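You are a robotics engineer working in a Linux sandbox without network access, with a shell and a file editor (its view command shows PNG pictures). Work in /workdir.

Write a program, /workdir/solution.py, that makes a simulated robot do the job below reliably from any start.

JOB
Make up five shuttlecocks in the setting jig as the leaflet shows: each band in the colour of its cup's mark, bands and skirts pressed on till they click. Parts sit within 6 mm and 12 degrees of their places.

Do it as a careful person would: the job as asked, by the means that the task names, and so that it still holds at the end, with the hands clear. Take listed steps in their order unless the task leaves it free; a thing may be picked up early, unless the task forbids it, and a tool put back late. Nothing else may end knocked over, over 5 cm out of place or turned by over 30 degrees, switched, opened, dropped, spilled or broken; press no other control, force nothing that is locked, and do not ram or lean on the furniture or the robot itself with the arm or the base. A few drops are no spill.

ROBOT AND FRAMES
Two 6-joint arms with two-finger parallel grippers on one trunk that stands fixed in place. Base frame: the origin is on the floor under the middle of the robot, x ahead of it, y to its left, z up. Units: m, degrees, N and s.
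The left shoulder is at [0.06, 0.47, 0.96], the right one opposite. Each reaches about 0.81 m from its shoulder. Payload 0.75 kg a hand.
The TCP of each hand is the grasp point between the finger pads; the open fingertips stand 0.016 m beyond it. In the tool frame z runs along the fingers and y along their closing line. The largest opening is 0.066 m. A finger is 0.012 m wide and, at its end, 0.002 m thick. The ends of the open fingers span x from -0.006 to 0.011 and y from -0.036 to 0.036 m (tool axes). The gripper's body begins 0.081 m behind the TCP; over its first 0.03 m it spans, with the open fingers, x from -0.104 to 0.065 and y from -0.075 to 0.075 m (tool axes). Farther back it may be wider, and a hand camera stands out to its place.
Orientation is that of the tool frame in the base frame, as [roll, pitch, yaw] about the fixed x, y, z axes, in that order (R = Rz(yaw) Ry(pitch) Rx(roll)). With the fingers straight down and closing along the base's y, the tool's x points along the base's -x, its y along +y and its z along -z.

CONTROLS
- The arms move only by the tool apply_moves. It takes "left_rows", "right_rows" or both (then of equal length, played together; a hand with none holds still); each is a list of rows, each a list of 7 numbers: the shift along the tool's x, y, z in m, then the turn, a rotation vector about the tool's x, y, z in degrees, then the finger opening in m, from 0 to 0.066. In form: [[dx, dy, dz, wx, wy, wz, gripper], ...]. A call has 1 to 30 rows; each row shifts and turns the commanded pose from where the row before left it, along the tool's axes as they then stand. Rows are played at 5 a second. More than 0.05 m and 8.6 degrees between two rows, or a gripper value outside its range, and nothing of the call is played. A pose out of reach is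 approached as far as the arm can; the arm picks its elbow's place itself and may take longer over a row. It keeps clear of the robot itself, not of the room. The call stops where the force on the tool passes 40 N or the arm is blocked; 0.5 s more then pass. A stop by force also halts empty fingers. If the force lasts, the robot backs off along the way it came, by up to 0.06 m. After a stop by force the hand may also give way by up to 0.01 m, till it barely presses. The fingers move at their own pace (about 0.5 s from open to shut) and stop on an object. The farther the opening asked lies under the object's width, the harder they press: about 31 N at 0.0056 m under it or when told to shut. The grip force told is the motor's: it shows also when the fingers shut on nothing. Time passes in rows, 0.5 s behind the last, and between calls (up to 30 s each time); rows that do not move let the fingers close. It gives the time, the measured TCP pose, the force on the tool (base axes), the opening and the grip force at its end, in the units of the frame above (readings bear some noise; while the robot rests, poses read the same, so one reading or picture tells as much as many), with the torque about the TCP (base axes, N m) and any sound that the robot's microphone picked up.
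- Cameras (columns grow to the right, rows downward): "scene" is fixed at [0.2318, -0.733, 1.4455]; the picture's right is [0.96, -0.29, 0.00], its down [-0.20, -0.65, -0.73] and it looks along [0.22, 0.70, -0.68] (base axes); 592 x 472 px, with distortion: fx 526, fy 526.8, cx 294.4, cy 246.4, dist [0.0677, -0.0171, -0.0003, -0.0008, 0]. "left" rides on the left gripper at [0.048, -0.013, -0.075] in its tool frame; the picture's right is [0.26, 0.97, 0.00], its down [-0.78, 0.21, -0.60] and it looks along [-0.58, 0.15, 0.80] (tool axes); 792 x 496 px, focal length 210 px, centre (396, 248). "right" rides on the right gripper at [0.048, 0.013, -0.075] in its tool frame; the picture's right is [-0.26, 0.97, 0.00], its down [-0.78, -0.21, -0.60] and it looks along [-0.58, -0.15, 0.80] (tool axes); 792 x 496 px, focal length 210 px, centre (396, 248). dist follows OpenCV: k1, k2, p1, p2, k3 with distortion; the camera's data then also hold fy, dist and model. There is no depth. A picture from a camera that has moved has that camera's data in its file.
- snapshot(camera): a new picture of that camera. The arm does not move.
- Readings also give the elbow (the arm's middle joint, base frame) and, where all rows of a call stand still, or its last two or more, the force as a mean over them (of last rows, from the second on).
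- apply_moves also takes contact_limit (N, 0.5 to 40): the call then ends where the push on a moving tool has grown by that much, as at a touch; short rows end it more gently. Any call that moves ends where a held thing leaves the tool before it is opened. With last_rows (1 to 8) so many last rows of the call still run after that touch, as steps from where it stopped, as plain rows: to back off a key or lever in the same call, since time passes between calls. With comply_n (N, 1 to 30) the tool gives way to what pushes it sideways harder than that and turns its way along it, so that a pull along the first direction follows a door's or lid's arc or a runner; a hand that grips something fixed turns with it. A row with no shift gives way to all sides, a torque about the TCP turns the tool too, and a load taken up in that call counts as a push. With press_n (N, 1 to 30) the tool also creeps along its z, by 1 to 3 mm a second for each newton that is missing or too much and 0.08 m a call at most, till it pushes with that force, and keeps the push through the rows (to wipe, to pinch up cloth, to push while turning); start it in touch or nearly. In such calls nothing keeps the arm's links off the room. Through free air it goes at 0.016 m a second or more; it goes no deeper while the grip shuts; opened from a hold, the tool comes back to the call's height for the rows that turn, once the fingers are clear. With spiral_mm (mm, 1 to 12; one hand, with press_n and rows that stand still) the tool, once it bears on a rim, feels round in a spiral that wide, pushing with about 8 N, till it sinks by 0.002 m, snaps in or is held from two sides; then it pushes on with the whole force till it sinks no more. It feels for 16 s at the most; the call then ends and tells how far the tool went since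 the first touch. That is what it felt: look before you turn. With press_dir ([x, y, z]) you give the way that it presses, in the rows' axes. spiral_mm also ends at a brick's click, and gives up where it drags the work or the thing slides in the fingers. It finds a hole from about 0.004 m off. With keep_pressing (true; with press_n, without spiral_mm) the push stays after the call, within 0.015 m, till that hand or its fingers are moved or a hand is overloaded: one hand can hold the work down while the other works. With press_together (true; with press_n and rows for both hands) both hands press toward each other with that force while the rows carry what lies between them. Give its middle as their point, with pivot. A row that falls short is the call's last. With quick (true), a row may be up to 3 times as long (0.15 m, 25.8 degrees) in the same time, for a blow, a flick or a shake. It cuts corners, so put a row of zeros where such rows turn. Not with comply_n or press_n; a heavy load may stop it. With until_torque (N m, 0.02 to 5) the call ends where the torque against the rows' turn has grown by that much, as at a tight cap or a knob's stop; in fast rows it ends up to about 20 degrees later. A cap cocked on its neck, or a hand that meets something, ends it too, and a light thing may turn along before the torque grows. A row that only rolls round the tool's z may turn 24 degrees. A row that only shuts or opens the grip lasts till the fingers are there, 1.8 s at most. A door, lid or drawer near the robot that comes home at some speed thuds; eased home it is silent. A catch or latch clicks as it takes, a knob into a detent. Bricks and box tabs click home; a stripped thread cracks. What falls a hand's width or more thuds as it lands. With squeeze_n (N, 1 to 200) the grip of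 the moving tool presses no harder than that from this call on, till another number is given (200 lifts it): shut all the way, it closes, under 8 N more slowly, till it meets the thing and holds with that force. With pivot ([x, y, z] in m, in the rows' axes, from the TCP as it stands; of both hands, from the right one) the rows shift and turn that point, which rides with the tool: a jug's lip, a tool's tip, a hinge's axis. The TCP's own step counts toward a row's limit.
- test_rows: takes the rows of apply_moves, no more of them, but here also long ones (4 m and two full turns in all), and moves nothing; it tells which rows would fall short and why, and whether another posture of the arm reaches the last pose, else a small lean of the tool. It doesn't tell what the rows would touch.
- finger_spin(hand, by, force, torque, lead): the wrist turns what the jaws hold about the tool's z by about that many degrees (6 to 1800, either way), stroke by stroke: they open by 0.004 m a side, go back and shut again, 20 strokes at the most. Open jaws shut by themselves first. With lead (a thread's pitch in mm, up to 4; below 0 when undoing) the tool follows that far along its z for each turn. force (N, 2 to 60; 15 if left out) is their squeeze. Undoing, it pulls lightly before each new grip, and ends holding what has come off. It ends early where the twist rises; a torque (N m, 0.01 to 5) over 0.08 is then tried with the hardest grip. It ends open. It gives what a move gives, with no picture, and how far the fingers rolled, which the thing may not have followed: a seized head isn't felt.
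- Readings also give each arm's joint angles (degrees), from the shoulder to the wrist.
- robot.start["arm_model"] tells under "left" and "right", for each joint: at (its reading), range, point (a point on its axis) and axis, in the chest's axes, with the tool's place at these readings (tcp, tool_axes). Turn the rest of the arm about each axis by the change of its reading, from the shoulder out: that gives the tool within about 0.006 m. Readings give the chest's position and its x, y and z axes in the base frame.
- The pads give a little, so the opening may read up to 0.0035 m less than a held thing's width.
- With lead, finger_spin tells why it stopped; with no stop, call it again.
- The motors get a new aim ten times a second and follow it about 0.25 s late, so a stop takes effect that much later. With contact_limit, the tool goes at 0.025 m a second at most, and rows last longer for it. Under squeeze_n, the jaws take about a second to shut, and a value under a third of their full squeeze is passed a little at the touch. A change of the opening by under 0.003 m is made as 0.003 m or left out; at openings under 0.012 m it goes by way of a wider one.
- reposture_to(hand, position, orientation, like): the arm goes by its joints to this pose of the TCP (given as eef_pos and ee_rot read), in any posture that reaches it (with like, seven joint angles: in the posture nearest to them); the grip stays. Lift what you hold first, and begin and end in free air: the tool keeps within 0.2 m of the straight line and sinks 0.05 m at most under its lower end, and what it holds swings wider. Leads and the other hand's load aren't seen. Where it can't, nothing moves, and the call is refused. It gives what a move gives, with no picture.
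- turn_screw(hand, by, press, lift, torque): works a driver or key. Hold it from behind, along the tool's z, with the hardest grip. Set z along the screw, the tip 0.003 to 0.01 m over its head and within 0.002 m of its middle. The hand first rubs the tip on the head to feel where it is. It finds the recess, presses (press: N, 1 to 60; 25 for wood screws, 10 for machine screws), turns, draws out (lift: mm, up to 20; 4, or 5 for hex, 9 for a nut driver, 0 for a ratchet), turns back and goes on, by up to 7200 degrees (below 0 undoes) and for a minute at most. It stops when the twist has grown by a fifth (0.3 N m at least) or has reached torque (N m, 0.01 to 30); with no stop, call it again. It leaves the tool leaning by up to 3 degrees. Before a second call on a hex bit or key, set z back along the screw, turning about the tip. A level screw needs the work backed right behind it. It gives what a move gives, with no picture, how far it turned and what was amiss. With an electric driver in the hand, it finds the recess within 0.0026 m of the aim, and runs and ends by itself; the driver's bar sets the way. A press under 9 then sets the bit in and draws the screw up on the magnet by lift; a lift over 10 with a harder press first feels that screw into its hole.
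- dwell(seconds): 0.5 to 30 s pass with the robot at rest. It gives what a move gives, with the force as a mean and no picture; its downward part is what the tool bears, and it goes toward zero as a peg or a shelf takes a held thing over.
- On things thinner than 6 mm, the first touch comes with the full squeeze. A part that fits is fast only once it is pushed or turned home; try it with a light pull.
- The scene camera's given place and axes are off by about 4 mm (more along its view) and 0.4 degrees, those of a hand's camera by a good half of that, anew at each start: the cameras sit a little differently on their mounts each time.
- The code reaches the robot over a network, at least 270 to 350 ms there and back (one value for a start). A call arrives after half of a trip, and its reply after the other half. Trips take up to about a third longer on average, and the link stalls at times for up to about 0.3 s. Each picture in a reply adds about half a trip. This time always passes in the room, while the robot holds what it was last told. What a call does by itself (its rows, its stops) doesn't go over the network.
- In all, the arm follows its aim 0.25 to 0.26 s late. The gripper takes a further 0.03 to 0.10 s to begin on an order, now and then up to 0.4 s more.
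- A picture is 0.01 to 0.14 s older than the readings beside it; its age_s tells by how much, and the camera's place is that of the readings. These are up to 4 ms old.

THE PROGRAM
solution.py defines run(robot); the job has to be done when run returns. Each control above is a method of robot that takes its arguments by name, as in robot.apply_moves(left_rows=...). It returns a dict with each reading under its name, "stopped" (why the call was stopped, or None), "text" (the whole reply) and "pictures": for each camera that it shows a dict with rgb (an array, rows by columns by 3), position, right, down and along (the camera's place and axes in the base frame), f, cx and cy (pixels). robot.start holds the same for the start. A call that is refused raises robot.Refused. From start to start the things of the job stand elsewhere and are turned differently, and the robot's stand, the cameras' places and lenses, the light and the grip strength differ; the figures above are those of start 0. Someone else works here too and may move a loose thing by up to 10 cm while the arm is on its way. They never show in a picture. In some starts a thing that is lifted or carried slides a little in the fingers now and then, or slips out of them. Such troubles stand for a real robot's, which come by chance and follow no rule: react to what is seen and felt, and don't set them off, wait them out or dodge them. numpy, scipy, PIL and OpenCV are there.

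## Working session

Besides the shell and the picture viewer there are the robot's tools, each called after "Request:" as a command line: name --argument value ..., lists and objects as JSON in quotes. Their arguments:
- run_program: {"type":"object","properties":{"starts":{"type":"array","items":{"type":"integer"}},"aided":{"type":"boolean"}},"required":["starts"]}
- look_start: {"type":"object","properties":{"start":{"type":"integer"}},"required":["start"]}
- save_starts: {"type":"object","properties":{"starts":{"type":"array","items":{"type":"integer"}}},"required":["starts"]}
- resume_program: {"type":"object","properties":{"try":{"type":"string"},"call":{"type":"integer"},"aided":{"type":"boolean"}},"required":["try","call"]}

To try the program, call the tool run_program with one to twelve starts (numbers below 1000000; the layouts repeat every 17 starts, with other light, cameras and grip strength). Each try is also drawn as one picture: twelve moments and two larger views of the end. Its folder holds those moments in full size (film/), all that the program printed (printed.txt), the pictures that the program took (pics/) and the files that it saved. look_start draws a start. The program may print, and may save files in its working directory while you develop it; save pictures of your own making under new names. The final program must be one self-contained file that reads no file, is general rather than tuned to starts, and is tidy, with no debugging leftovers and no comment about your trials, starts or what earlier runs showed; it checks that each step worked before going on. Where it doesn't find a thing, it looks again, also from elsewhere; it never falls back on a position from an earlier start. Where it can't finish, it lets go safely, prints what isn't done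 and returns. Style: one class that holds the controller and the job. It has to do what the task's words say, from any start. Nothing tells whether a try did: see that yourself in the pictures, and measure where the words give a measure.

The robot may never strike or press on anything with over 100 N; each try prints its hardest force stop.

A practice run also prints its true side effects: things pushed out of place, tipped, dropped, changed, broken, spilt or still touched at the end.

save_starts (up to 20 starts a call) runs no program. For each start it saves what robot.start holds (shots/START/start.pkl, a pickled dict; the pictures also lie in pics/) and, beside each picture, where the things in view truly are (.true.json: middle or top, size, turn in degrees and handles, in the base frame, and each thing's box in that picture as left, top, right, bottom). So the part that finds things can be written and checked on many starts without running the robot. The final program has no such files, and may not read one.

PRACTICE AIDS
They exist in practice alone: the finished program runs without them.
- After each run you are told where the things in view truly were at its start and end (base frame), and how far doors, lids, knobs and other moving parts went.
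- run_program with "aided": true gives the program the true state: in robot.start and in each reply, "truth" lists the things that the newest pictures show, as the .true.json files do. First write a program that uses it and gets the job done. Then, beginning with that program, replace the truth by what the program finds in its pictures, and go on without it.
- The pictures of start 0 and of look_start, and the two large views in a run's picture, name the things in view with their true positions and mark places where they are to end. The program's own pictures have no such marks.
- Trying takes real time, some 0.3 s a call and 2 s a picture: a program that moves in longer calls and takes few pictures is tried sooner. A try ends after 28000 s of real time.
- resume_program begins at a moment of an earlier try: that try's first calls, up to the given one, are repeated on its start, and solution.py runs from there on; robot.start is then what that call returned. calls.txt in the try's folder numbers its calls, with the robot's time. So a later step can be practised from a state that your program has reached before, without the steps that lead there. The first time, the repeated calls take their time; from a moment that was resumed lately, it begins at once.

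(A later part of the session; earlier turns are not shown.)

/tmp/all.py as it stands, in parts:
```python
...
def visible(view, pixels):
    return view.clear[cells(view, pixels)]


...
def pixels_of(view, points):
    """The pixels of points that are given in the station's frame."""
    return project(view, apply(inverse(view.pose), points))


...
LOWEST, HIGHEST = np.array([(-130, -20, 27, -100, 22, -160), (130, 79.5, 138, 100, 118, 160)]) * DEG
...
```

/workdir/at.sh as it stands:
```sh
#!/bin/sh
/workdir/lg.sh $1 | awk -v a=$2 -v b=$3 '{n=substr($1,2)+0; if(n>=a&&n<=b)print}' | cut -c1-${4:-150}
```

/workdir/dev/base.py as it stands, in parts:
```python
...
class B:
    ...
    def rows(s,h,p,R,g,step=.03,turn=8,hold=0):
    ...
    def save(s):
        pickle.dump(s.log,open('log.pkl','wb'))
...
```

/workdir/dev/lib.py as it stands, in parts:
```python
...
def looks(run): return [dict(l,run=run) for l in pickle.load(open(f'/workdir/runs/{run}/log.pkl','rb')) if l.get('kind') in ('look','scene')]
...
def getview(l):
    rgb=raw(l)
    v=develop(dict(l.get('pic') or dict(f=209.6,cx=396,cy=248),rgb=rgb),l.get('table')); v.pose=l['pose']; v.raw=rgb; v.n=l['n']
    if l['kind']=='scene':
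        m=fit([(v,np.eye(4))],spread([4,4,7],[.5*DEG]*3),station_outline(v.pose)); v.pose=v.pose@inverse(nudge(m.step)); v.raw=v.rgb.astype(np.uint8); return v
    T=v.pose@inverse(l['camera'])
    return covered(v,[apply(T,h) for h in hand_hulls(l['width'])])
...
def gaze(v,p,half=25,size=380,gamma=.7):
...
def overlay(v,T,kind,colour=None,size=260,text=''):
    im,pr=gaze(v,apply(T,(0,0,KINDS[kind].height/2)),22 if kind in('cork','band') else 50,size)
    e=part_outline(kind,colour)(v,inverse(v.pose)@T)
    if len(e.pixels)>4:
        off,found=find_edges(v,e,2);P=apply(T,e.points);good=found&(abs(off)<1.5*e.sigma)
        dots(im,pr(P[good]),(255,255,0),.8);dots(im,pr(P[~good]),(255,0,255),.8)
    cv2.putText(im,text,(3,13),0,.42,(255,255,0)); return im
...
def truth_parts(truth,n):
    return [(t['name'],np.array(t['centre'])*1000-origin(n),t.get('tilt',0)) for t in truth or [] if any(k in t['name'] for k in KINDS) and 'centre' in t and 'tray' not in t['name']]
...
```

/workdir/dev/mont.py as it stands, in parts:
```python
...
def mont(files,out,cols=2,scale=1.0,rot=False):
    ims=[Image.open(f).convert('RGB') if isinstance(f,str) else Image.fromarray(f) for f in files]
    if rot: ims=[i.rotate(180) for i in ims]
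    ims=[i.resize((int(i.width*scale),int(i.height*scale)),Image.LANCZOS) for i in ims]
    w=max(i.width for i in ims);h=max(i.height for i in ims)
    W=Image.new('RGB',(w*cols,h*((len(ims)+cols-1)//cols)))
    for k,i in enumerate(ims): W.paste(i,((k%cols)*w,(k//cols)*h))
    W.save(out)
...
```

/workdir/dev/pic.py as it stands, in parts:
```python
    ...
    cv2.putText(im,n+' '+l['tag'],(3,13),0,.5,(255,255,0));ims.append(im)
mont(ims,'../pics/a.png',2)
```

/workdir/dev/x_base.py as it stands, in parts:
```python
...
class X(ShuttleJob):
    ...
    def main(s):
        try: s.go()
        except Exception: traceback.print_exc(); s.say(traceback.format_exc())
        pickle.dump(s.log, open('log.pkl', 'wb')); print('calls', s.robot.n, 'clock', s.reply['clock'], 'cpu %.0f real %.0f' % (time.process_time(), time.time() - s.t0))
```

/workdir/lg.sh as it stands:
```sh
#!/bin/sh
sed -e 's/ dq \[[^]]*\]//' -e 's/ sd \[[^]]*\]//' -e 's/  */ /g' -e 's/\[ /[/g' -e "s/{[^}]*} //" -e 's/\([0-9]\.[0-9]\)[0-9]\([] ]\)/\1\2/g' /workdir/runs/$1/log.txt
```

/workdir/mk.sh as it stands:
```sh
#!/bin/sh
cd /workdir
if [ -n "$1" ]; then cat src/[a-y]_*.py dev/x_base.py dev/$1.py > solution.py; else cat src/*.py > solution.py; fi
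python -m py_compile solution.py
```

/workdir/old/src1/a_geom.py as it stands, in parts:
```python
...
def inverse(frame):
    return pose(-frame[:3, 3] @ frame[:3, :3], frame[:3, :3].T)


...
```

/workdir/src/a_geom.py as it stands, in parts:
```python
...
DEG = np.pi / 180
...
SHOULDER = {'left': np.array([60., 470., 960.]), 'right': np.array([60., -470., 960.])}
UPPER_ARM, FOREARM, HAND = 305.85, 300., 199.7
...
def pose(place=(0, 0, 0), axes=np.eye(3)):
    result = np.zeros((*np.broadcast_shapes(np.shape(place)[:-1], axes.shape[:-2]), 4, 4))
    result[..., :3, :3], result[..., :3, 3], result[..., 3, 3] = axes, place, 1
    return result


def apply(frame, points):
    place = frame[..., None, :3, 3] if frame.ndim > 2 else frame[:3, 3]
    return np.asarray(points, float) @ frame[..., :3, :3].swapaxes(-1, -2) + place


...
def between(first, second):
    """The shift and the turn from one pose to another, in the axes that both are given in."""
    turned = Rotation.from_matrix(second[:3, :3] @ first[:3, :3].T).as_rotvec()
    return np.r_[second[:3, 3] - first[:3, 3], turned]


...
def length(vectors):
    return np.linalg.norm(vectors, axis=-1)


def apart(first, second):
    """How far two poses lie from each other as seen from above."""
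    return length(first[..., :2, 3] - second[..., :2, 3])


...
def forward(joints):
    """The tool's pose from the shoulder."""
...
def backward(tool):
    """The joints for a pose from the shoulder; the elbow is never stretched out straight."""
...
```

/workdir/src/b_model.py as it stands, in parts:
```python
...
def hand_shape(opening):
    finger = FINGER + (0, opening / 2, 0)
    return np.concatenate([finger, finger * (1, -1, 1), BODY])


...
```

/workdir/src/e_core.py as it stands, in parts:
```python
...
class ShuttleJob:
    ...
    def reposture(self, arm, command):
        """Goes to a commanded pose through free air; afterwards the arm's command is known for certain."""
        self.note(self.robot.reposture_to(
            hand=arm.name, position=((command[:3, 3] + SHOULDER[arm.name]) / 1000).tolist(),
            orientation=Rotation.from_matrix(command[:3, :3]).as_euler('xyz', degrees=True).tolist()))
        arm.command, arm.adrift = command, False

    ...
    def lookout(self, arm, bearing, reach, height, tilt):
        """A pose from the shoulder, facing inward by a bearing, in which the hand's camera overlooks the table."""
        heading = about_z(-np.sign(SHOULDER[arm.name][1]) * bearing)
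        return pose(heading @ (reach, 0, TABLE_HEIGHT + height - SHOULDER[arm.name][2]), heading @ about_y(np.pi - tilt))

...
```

```bash
cd /workdir && ./at.sh 017_start3 97 112 230; ./at.sh 017_start3 274 280 130;./at.sh 017_start3 309 314 130; ./at.sh 017_start1 624 660 120 | grep -v push;  ./at.sh 017_start1 712 731 120
```

```text
[97] look l band put innov [-0.2 -0. 0.1] [-0. -0.1 -0. ] 198 0.70
[97] PUT ok 
[97] PICK right cone [228.5 -101.3 0. ]/0 grasp 48 q [37. 74. 36. -24. 23. 34.]
[98] go l at [-52.4 350.6 229.1] err [0. -0.7 1.2] top 228 w 38.1
[100] go r at [222.9 -103.9 104.1] err [0. -0.1 -0.7] top 225 w 39.9
[101] look r cone pick innov [0. 0. 0.] [0. 0. 0.] 12 0.63
[101] refine cone [228.5 -101.3 0. ]/0 step [0.3 0.3 0.4] [1.1 -3.2] q 0.69/164 true [-0.2 0.2 0.2]/0
[101] refine cone [228.2 -101.2 0. ]/0 step [0.7 0.2 0.4] [1.1 -3.1] q 0.69/162 true [-0.3 0.2 0.2]/0
[102] go r at [222.9 -103.5 92.1] err [0.5 0. 1.9] top 104 w 39.9
[103] look r cone pick innov [0. 0. 0.] [0. 0. 0.] 9 0.53
[103] refine cone [228.2 -101.2 0. ]/0 step [-0.1 -0. 1.3] [0.2 -0.4] q 0.61/168 true [-0. 0.3 0.2]/0
[103] refine cone [228. -101.3 0. ]/0 step [0.1 0. 1.3] [0.2 -0.4] q 0.61/168 true [-0. 0.3 0.2]/0
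[104] go r at [221.3 -103. 71.8] err [-0.2 1.2 -2.1] top 92 w 39.9
[105] push 0 z 69.4 err [-0.7 1.3 -2.1] Fz 4 w 39.9
[106] push 0 z 70.2 err [0.4 1.4 -0.8] Fz -3 w 39.9
[107] push 0 z 70.1 err [-0.1 0.2 -0.9] Fz -7 w 39.9
[108] grip r 0 w 16.2 32.9 at [222.5 -104.1 71.1]
[109] go r at [222.1 -104.3 78.8] err [-0.4 0.1 -2.2] top 81 w 16.2
[109] PUT None [220. -380. 0.]/0 q [-1. 85. 13. 47. 96. -108.]
[111] TEXT STOP ['stopped in row 7 (right hand): the force on the tool passed its limit at 40 N (the readings are from after the stop); the commanded pose is now the measured one']
[111] go r at [196. -385.7 124.1] err [5.1 -0.1 33.2] top 144 w 16.2
[111] PUT FAILED 
[112] grip r 28 w 28.2 0.1 at [196. -385.6 124.2]
[274] look l cork put innov [-0. -0.1 -0.3] [-0. -0. -0.] 208 0.65
[274] PUT ok true [0. -0. 0.7]/2
[274] PICK right cork [0. 24. 6.]/0 grasp 27 q [55. 69. 43. 4. 39. -5.]
[275] go l at [-52.1 351.9 227.7] err [0.6 0.7 -0.3] top 230 w 35.1
[277] go r at [-1.5 21.9 106.1] err [-0.3 0.2 0.3] top 226 w 38.1
[278] look r cork pick innov [-0.2 0.2 -0.6] [-0.1 -0. -0. ] 286 0.72
[278] refine cork [0. 24. 6.]/0 step [-0.4 -0.3 0.3] [1.1 -0.6] q 0.28/148 true [0. 0. -0.3]/0
[278] PICK FAILED
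[279] go r at [-2.3 22.1 123.8] err [-0.1 0.5 -1.7] top 126 w 38.1
[279] SURVEY
[309] grip r 0 w 22.5 33.2 at [-1.5 22.3 41.4]
[310] go r at [-1. 23.2 50.6] err [1. 0.1 -0.8] top 51 w 22.5
[310] PUT 3 [130. -64. 8.]/0 q [34. 83. 13. 28. 74. -77.]
[311] go r at [101.8 -86.1 86.4] err [4. 0. 20.5] top 72 w 22.5
[312] look r cork put innov [-3. 1.2 0.7] [-0.2 -0.1 0.1] 243 0.85
[312] LOAD [0.8 1.4 -1.3] [-0.6 1.3] q 0.7 w 22.5 true [-0.7 0.5 0. ]/2 SLID true [-0.2 -0.8 1.3]/2
[313] TEXT STOP ['stopped in row 3 (right hand): the force on the tool passed its limit at 40 N (the readings are from after the s
[313] go r at [100.6 -86. 93.6] err [2.4 2.3 34.8] top 87 w 22.5
[313] PRESS 1 calls above 49.0 push 0 click False w 22.5
[314] go r at [101.8 -86.2 96.6] err [0.9 -0.8 4. ] top 94 w 22.8
[624] look l skirt put innov [0.1 0.1 -0. ] [-0. -0. 0.] 257 0.76
[624] PUT ok true [0. 0. 0.5]/0
[624] PICK right skirt [0. 24. 6.]/0 grasp 0 q [58. 56. 56. -2. 71. -1.]
[625] go l at [46.5 452.7 230.2] err [-1.5 1.2 0.5] top 230 w 66.0
[627] go r at [2. 25. 103.6] err [-0.9 -1.3 -1.4] top 230 w 65.7
[628] look r skirt pick innov [-0.2 -0.1 -0.3] [0. 0.1 -0. ] 357 0.80
[628] refine skirt [0. 24. 6.]/0 step [0.3 -1. -0.9] [-2.2 0. ] q 0.65/258 true [0. 0. 0.5]/0
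[629] go r at [1.5 26.1 93.9] err [-0.2 -0.3 0.9] top 103 w 65.7
[630] look r skirt pick innov [0.1 0. -0.1] [0. -0. 0.] 344 0.79
[630] refine skirt [0. 24. 6.]/0 step [-0.6 -0.7 -0.7] [-0.4 1.5] q 0.63/262 true [0. 0. 0.5]/0
[631] go r at [2.1 27. 79. ] err [0.8 -0.3 -0.5] top 94 w 65.7
[633] grip r 0 w 60.5 32.9 at [1.8 26.2 77.1]
[634] go r at [1.8 26.6 85.5] err [0.4 0.2 -1.6] top 87 w 60.5
[634] PUT 3 [130. -64. 25.6]/0 q [41. 59. 47. -2. 77. -65.]
[635] go r at [129.6 -61.6 114.9] err [0.1 -0.6 -1.1] top 160 w 60.5
[636] look r skirt put innov [0.4 0.5 0.5] [0.1 -0.1 0. ] 246 0.90
[636] LOAD [-0.6 -1.3 0.4] [-3.5 2.4] q 0.2 w 60.5 true [2.6 -0.4 1.1]/3 
[637] go r at [128.7 -61.6 107.2] err [-0.5 0.1 0.3] top 115 w 60.5
[655] grip r 66 w 66.0 0.0 at [116.7 -55.3 87.3]
[656] go r at [116.2 -55.5 106.7] err [-0.4 0.3 -0.6] top 107 w 66.0
[657] look r skirt put innov [-0. -0. 0.2] [-0. -0. -0.] 222 0.81
[658] go r at [128. -60.6 119.1] err [-0.7 1.4 -0.5] top 120 w 48.0
[712] push 0 z 78.0 err [-0.4 -0.1 -0.2] Fz 3 w 66.0
[713] grip l 0 w 61.4 33.3 at [67.1 306.5 77.7]
[714] go l at [66.7 306.6 87.1] err [-0.5 -0.1 -0.6] top 88 w 60.5
[714] PUT None [0. 24. 6.]/0 q [-61. 66. 38. 1. 77. 32.]
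[716] go l at [-0.8 22.1 93.6] err [-0.9 -0.1 -2.4] top 177 w 60.5
[717] look l skirt put innov [0.3 -0.1 -0.1] [-0.1 -0.1 -0. ] 233 0.84
[717] LOAD [-0.5 0.2 1.6] [-0.7 0.9] q 0.6 w 60.5 true [-0.4 0.6 1.8]/1 SLID true [0.3 -0.1 0.2]/1
[718] go l at [-0.6 21.1 83.3] err [-0.3 -0.2 -2.1] top 93 w 60.5
[719] push 0 z 80.1 err [-0.8 -0.9 -1.3] Fz 2 w 60.5
[720] push 0 z 80.6 err [-0.7 -1.2 -0.1] Fz 1 w 60.5
[721] push 0 z 81.4 err [-0.1 -0.1 0.7] Fz 1 w 60.5
[722] push 0 z 80.2 err [2.1 -0.5 0.2] Fz 1 w 60.5
[723] push 0 z 78.1 err [0.8 0.7 -0.7] Fz -4 w 60.5
[724] push 0 z 75.2 err [-0.3 -0.1 -1.5] Fz 2 w 60.5
[725] push 0 z 75.2 err [-0.2 -0.2 1.4] Fz 3 w 60.5
[726] push 1 z 75.1 err [0.3 0.1 1.3] Fz 6 w 60.5
[727] push 3 z 75.1 err [0.9 -0.4 1.4] Fz 8 w 60.5
[728] push 0 z 76.1 err [1. 0. 1.] Fz 2 w 60.5
[728] PRESS 11 calls above -0.1 push 3 click False w 60.5
[729] grip l 66 w 66.0 0.1 at [0.5 18.8 76.1]
[730] go l at [0.3 18.9 96.3] err [-0.1 -0.1 0.2] top 96 w 66.0
[731] look l skirt put innov [0. 0.2 -0.1] [-0. 0. 0.] 230 0.83
[731] PUT ok true [-32. -16. -12.5]/82
[731] PICK right skirt [0. 24. 6.]/0 grasp 0 q [58. 56. 56. -2. 71. -1.]
```

```bash
cd /workdir && ./at.sh 017_start2 76 82 170; ./at.sh 017_start2 117 124 170; ./at.sh 017_start2 150 156 200; ./sum.sh 017_start2 | awk '{print $2,$3,$5,$6,$7,$8,$9}' | sort | uniq -c | sort -rn | head -5; ./at.sh 017_start1 759 765 130 | grep -v STOCK; ./at.sh 017_start1 638 654 70; python - <<'E'
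import json,glob
d=json.load(open(glob.glob('/workdir/shots/1/pics/*scene*.true.json')[0]))
for t in (d if isinstance(d,list) else d['things']):
    if 'skirt' in t['name'] or 'cone' in t['name']: print(t['name'],t['size'])
E
```

```text
[76] push 0 z 34.4 err [0.8 -0.1 1.2] Fz 4 w 38.0
[77] push 0 z 33.8 err [0.4 0.1 0.6] Fz 4 w 38.0
[78] grip r 0 w 25.7 32.6 at [1.1 -120.5 33.6]
[79] go r at [2.4 -119.4 45.1] err [1.7 -0.2 1.5] top 44 w 25.7
[79] PUT None [57. 75. -0.]/0 q [56. 71. 38. 4. 63. -35.]
[80] TEXT STOP ['stopped in row 17 (right hand): the held thing left the tool; the commanded pose is now the measured one']
[80] go r at [57.8 77. 56.7] err [0.3 -0.4 18.9] top 59 w 0.0
[80] PUT FAILED 
[81] grip r 12 w 12.0 0.0 at [57.2 76.1 54.4]
[82] go r at [59.7 79.9 120.9] err [4.6 0. 16.5] top 104 w 12.0
[117] push 0 z 17.3 err [1.6 -0.3 1.4] Fz 3 w 38.0
[118] push 0 z 17.2 err [-0.7 -0.5 0.6] Fz -1 w 38.0
[119] push 0 z 15.2 err [-0.3 -0.4 -1.4] Fz 3 w 38.0
[120] grip l 0 w 25.7 33.0 at [78.1 63.7 15. ]
[121] go l at [77.9 63. 24.2] err [0.4 -0.6 -0.9] top 25 w 25.6
[121] PUT 0 [130. 188. 25.]/0 q [-40. 59. 58. 3. 63. -5.]
[122] TEXT STOP ['stopped in row 10 (left hand): the held thing left the tool; the commanded pose is now the measured one']
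[122] go l at [88.7 78.6 57.5] err [57.3 -101.3 -2.5] top 60 w 0.0
[122] PUT FAILED 
[123] grip l 12 w 12.0 0.1 at [88.6 78.8 57.5]
[124] go l at [91.9 74.2 123.5] err [5.7 -0.3 16. ] top 107 w 12.0
[150] go r at [49.4 -352. 229.8] err [1. -0. 1.8] top 228 w 66.0
[152] go l at [81.5 64.2 105.3] err [0.4 0.4 0.2] top 230 w 38.0
[153] look l band pick innov [-0. -0.4 -0.3] [0.1 0. 0. ] 405 0.86
[153] refine band [73. 57.4 6.2]/33 step [3.5 -4.6 3. ] [1.9 -0.2] q 0.08/48 
[153] PICK FAILED
[154] go l at [82. 62.8 127.3] err [1.4 -0.2 2.2] top 125 w 38.0
[154] SURVEY
[155] go l at [48. 451.3 228.1] err [-0.2 1. -1.5] top 232 w 38.0
     21 L band [72 57 6]/32 g8 FAILED
     17 L band [73 57 6]/32 g8 FAILED
      6 L band [73 57 6]/33 g8 FAILED
      5 L band [72 57 6]/31 g8 FAILED
      4 L band [73 57 6]/31 g8 FAILED
[759] look r survey innov [0.1 0.3 -0.4] [0. -0. 0.] 151 0.63
[759] PICK left skirt [5.7 -16.2 10.2]/72 grasp 27 q [-82. 79. 33. 47. 77. 66.]
[760] go r at [48. -348.6 231.3] err [0.4 0.1 -0.3] top 232 w 66.0
[763] go l at [-61.8 -30.1 107.5] err [-0.4 -0.8 -0.3] top 228 w 66.0
[764] look l skirt pick innov [0.4 0.5 0.4] [-0.1 -0.1 -0. ] 311 0.80
[764] refine skirt [5.7 -16.2 10.2]/72 step [-1. -1.3 0.4] [-0.5 1.2] q 0.39/233 true [0.5 0.8 -0.5]/73
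[765] TEXT None ["left hand out of reach, approached as far as the arm can: row 5 (row 5: the arm would meet the robot's body; sho
[765] go l at [-61.3 -29.4 100.9] err [-1.1 -0.3 15.8] top 108 w 66.0
[765] PICK FAILED
[638] push 0 z 104.1 err [-1.6 -0.5 -0.5] Fz 1 w 60.5
[639] push 0 z 103.6 err [-0.7 -0.7 0.7] Fz 2 w 60.1
[640] push 0 z 103.3 err [-0.7 -0.7 0.4] Fz 0 w 60.1
[641] push 0 z 102.9 err [-0.3 0.4 0. ] Fz -1 w 60.1
[642] push 0 z 102.1 err [-0.6 0.4 0.6] Fz 1 w 60.1
[643] push 0 z 101.2 err [0.7 -0. 0.5] Fz 0 w 60.1
[644] push 0 z 101.1 err [1.3 0.1 1.3] Fz -1 w 60.1
[645] push 1 z 100.4 err [0.9 0.4 0.7] Fz 4 w 60.1
[646] push 1 z 100.5 err [1.1 0.4 1.5] Fz 3 w 59.8
[647] push 3 z 100.3 err [1. 0.3 1.2] Fz -0 w 59.8
[648] push 6 z 100.2 err [0.2 -0.2 1.3] Fz 4 w 59.8
[649] push 9 z 98.1 err [-0.9 3.7 -0.8] Fz 10 w 59.5
[650] push 9 z 97.5 err [-0. 4.6 0.9] Fz 15 w 59.2
[651] push 12 z 97.3 err [0.4 5.4 1.1] Fz 16 w 59.2
[652] push 15 z 95.4 err [0.7 9. -0.5] Fz 17 w 59.2
[653] push 15 z 87.0 err [-3.2 12.2 -7. ] Fz 11 w 57.0
[654] push 0 z 87.1 err [-1.9 0.7 0.2] Fz -4 w 56.7
[654] PRESS 18 calls above -9.7 push 15 click False w 56.7
setting cone [0.037, 0.037, 0.07]
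setting cone [0.037, 0.037, 0.07]
setting cone [0.037, 0.037, 0.07]
setting cone [0.037, 0.037, 0.07]
setting cone [0.037, 0.037, 0.07]
glued skirt [0.063, 0.063, 0.067]
glued skirt [0.063, 0.063, 0.067]
glued skirt [0.063, 0.063, 0.067]
```

```bash
cd /workdir/dev && python - <<'E'
from lib import *
L={l['n']:l for l in looks('017_start2')};ims=[]
for n in [k for k in L if 105<k<154]:
    v=getview(L[n]);p=np.array([73,57,3.])
    if visible(v,pixels_of(v,p)) and length(v.pose[:3,3]-p)/v.focal[0]<1.7:
        im,pr=gaze(v,p,40,300);cv2.putText(im,str(n),(3,13),0,.5,(255,255,0));ims.append(im)
print([t for t in truth_parts(L[153]['truth'],2) if 'band' in t[0]])
mont(ims,'../pics/a.png',5)
E
```

```text
[('green speed band', array([   0., -170.,   19.]), 0), ('blue speed band', array([  0., -74.,  19.]), 0), ('red speed band', array([   0., -266.,   19.]), 0)]
```

View /workdir/pics/a.png

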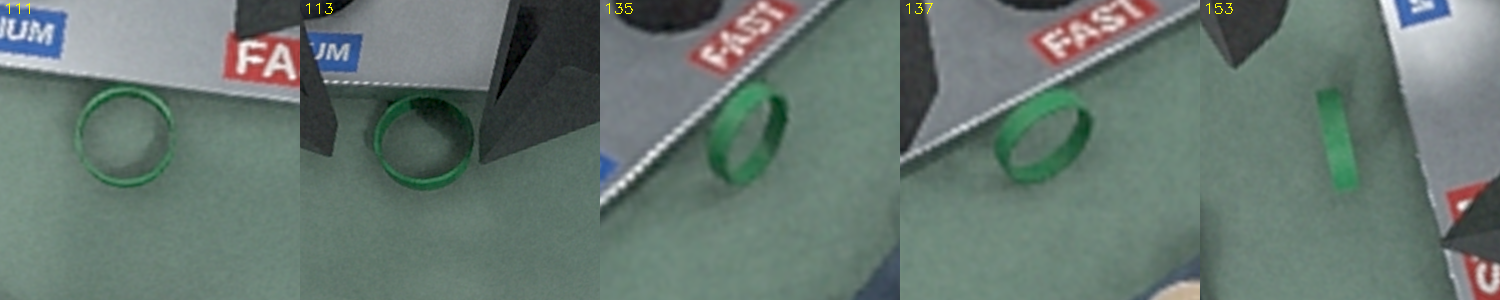

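```bash
cd /workdir && cat > dev/x7.py <<'E'
class X1(X):
    def go(s):
        for arm in s.arms: s.reposture(arm, s.lookout(arm, 12 * DEG, 330, 230, 10 * DEG))
        rng = np.random.default_rng(0); out = []
        for arm in s.arms:
            Q = rng.uniform(LOWEST, HIGHEST, (400000, 6)); T = forward(Q); P = T[:, :3, 3] + SHOULDER[arm.name]
            ok = (P[:, 0] > 250) & (abs(P[:, 1]) < 650) & (P[:, 2] > 745) & (P[:, 2] < 900) & (T[:, 2, 2] < -.3) & (abs(T[:, 2, 1]) < .35)
            ok &= (P[:, 0] < 400) | (rng.random(len(P)) < .15)
            for q in Q[ok][:450]:
                C = forward(np.linspace(backward(arm.command), q, 13)); rows = []
                for a, b in zip(C, C[1:]):
                    d = between(np.eye(4), inverse(a) @ b); rows.append([*(d[:3] / 1000).tolist(), *(d[3:] / DEG).tolist(), .066])
                r = s.robot.test_rows(**{arm.name + '_rows': rows}); out.append((arm.name, q, r['text']))
        pickle.dump(out, open('probe.pkl', 'wb'))
def run(robot): X1(robot).main()
E
./mk.sh x7
```

```text
(no output)
```

Request:
run_program --starts '[1]' --aided true

```text
start 1: the program ran to its end; ended at 290 s after 902 calls; force stops 0; side effects: none; picture: runs/018_start1/film.png
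truly, at the start (base frame, m): blank cork middle [0.335, 0.166, 0.757], turned -90.0 degrees; setting cone middle [0.592, -0.209, 0.775], turned -96.0 degrees; blank cork middle [0.335, 0.118, 0.757], turned -90.0 degrees; setting cone middle [0.392, -0.291, 0.775], turned -61.0 degrees; blank cork middle [0.335, 0.07, 0.757], turned -90.0 degrees; setting cone middle [0.563, -0.405, 0.775], turned 138.0 degrees; blank cork middle [0.335, 0.022, 0.757], turned -90.0 degrees; setting cone middle [0.585, -0.108, 0.775], turned 31.0 degrees; blank cork middle [0.335, -0.026, 0.757], turned -90.0 degrees; setting cone middle [0.622, -0.308, 0.775], turned -14.0 degrees; green speed band middle [0.335, -0.22, 0.759], turned 90.0 degrees; glued skirt middle [0.4, 0.258, 0.781], turned 90.0 degrees; blue speed band middle [0.335, -0.124, 0.759], turned 90.0 degrees; glued skirt middle [0.49, 0.258, 0.781], turned 90.0 degrees; red speed band middle [0.335, -0.316, 0.759], turned 90.0 degrees; glued skirt middle [0.355, 0.342, 0.781], turned 90.0 degrees
truly, at the end (base frame, m): blank cork middle [0.335, 0.166, 0.757], turned -90.0 degrees; blank cork middle [0.335, 0.118, 0.757], turned -90.0 degrees; setting cone middle [0.392, -0.291, 0.775], turned -61.0 degrees; blank cork middle [0.335, 0.07, 0.757], turned -90.0 degrees; setting cone middle [0.563, -0.405, 0.775], turned 138.0 degrees; blank cork middle [0.335, 0.022, 0.757], turned -90.0 degrees; setting cone middle [0.585, -0.108, 0.775], turned 31.0 degrees; blank cork middle [0.335, -0.026, 0.757], turned -90.0 degrees; setting cone middle [0.622, -0.308, 0.775], turned -14.0 degrees; green speed band middle [0.335, -0.22, 0.759], turned 90.0 degrees; glued skirt middle [0.4, 0.258, 0.781], turned 90.0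 degrees; blue speed band middle [0.335, -0.124, 0.759], turned 90.0 degrees; glued skirt middle [0.49, 0.258, 0.781], turned 90.0 degrees; red speed band middle [0.335, -0.316, 0.759], turned 90.0 degrees; glued skirt middle [0.355, 0.342, 0.781], turned 90.0 degrees; blue speed band middle [0.335, -0.268, 0.759], turned 90.0 degrees
calls 902 clock 3.6 cpu 3 real 137
```

```bash
cd /workdir/dev && python - <<'E'
from lib import *
D=pickle.load(open('../runs/018_start1/probe.pkl','rb'))
c=Counter(re.sub(r'[\d.]+|left|right','#',t)[:150] for a,q,t in D)
for k,v in c.most_common(8): print(v,repr(k))
bad=np.array(['body' in t for a,q,t in D]);oth=np.array(['short by' in t and 'body' not in t for a,q,t in D])
Q=np.array([q for a,q,t in D]);T=forward(Q);P=T[:,:3,3]+[SHOULDER[a] for a,q,t in D];W=P-HAND*T[:,:3,2]
print(bad.sum(),oth.sum())
im=np.full((500,1400,3),255,np.uint8)
for w,b,o in zip(W,bad,oth):
    c=(255,0,0) if b else (0,0,255) if o else (0,160,0)
    cv2.circle(im,(int(w[0]*1.5),int(500-(w[2]-790)*1.5)),3,c,-1);cv2.circle(im,(int(1050+w[1]/2.4),int(500-w[0])),3,c,-1)
for z in (850,900,950,1000): cv2.putText(im,str(z),(0,int(500-(z-790)*1.5)),0,.4,(0,0,0))
for x in (100,150,200,250,300): cv2.putText(im,'|'+str(x),(int(x*1.5),495),0,.4,(0,0,0))
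Image.fromarray(im).save('../pics/a.png')
for i in np.flatnonzero(oth)[:6]: print(D[i][0],(Q[i]/DEG).round(),D[i][2][:200])
E
```

```text
877 'every row is in reach'
13 "# hand would fall short: row # (row #: the arm would meet the robot's body; short by # m and # degrees; no clear posture reaches the last pose from he"
10 "# hand would fall short: row #, # (row #: the arm would meet the robot's body; short by # m and # degrees; no clear posture reaches the last pose from"
23 0
```

View /workdir/pics/a.png

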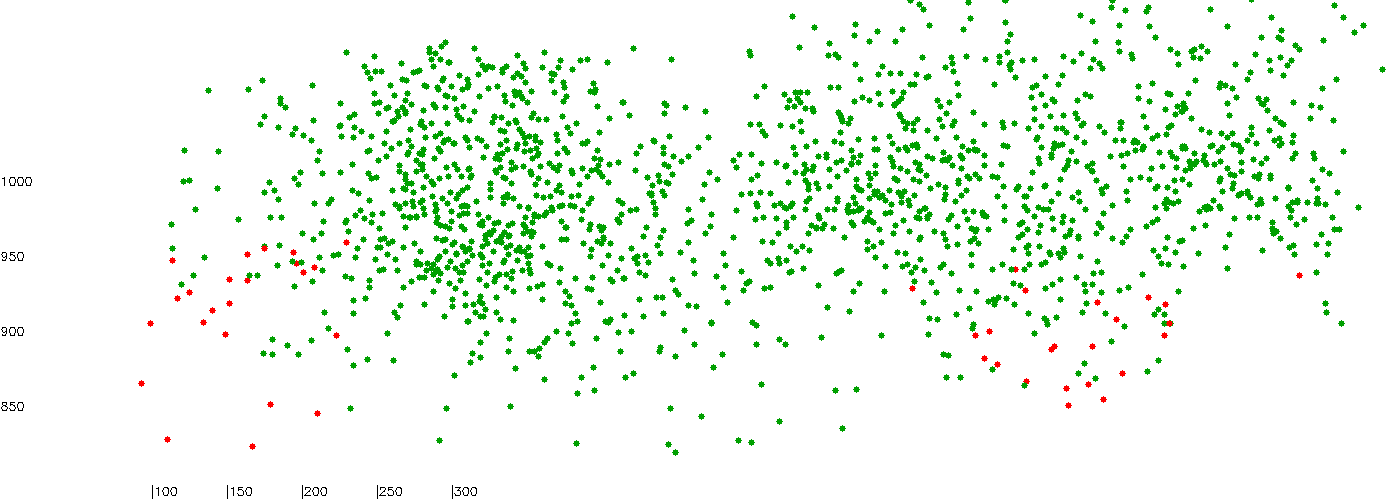

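```bash
cd /workdir/dev && python - <<'E'
from lib import *
D=pickle.load(open('../runs/018_start1/probe.pkl','rb'))
bad=np.array(['body' in t for a,q,t in D])
Q=np.array([q for a,q,t in D]);T=pose(np.array([SHOULDER[a] for a,q,t in D]))@forward(Q);P=apply(T,hand_shape(66))
for edge in (200,220,230,240,250,260,270):
    low=np.where(P[...,0]<edge,P[...,2],2000).min(1)-740
    print(edge,np.sort(low[bad])[-5:].round(),np.sort(low[~bad])[:12].round(),(low[~bad]<low[bad].max()).sum())
E
```

```text
200 [56. 58. 61. 62. 72.] [-14.   5.   6.  11.  12.  14.  15.  18.  28.  36.  43.  44.] 24
220 [48. 53. 54. 58. 61.] [-14.  -7.  -6.  -4.  -3.  -1.   2.   6.   6.   7.   8.  13.] 49
230 [43. 48. 53. 58. 61.] [-14. -14. -11.  -9.  -7.  -4.  -4.  -4.  -1.   1.   2.   6.] 67
240 [39. 48. 53. 58. 61.] [-21. -15. -14. -14. -11.  -7.  -4.  -4.  -4.  -4.  -1.   2.] 90
250 [39. 48. 53. 58. 59.] [-34. -17. -14. -14. -11. -11.  -7.  -7.  -7.  -5.  -5.  -4.] 114
260 [38. 48. 53. 56. 58.] [-40. -17. -16. -14. -14. -11. -11. -10.  -8.  -7.  -7.  -5.] 141
270 [37. 48. 50. 53. 58.] [-47. -19. -17. -16. -15. -14. -14. -12. -11. -10.  -8.  -8.] 161
```

```bash
cd /workdir && ./at.sh 017_start0 466 480 130 | grep -v 'push\|STOCK\|survey'; cat runs/017_*/log.txt | python -c "
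import sys,re,collections,numpy as np
d=collections.defaultdict(list);k=''
for l in sys.stdin:
    m=re.search(r'refine (\w+) .*\]/0 .* q ([\d.]+)/(\d+)',l)
    if m and int(m[3])>30:d[m[1]].append(float(m[2]))
    m=re.search(r'PICK \w+ (\w+)',l)
    if m:k=m[1]
    m=re.search(r'LOAD.* q ([\d.]+)',l)
    if m:d['load '+k].append(float(m[1]))
for k,v in d.items():print(k,len(v),np.sort(v)[:6],np.median(v))
"; cd dev; cat > near.py <<'E'
"near.py RUN:n:kind ...: the believed part of that kind nearest the tool"
from lib import *
ims=[]
for a in sys.argv[1:]:
    run,n,kind=a.split(':');l={l['n']:l for l in looks(run)}[int(n)];v=getview(l);T=v.pose@inverse(l['camera'])
    p=min((p for p in l['parts'] if p['kind']==kind),key=lambda p:apart(p['pose'],T))
    ims.append(overlay(v,p['pose'],kind,p['colour'],330,a))
mont(ims,'../pics/a.png',5)
E
python near.py 017_start3:278:cork 017_start1:636:skirt 017_start1:717:skirt 017_start1:764:skirt 017_start6:190:cone 017_start0:158:cone 017_start1:499:band 017_start1:530:band 017_start1:562:skirt 017_start1:327:cork
```

```text
[466] PICK left cork [125.3 24.4 16.4]/34 grasp 56 q [-45. 69. 41. 3. 48. -10.]
[467] go r at [-1.2 -402.5 228.5] err [0.7 -1. 0.2] top 228 w 65.9
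[469] go l at [130.3 18.7 107.4] err [0.8 -1.1 1.6] top 229 w 44.1
[470] look l cork pick innov [-0.1 -0.4 -0.5] [0. 0. 0.] 328 0.90
[470] refine cork [125.3 24.4 16.4]/34 step [-0.3 0.7 -0.1] [3.1 -2.5] q 0.87/151 true [0.5 0.5 0. ]/34
[471] go l at [128.8 19.7 65.1] err [-0.3 -0.4 1.1] top 107 w 44.1
[472] look l cork pick innov [-0.1 0.1 0.2] [0. 0. 0.] 250 0.81
[472] refine cork [125.1 25.1 16.6]/34 step [-0.2 0.5 0.2] [1.5 0.6] q 0.92/68 true [0.4 0.5 -0.2]/34
[473] go l at [128.6 19.3 42.6] err [-0.5 -0.7 1.3] top 65 w 44.1
[476] grip l 0 w 34.7 31.4 at [129. 19.4 39.2]
[476] PICK FAILED
[477] grip l 47 w 46.6 0.1 at [129.9 17.6 39.7]
[478] go l at [130.1 17.6 59. ] err [0.1 0.2 -0.7] top 60 w 46.6
[478] SURVEY
[479] go l at [-2.3 400.3 228.8] err [0.5 -1.3 0.4] top 229 w 46.6
cork 39 [0.28 0.9  0.91 0.92 0.93 0.93] 0.96
load cork 50 [0.71 0.72 0.73 0.73 0.73 0.73] 0.83
band 25 [0.57 0.69 0.69 0.7  0.78 0.79] 0.87
cone 41 [0.33 0.5  0.56 0.57 0.61 0.61] 0.76
load band 15 [0.45 0.54 0.56 0.59 0.63 0.66] 0.66
skirt 19 [0.06 0.57 0.59 0.59 0.6  0.6 ] 0.61
load skirt 9 [0.22 0.48 0.48 0.5  0.5  0.54] 0.5
load cone 5 [0.56 0.69 0.84 0.9  0.92] 0.84
```

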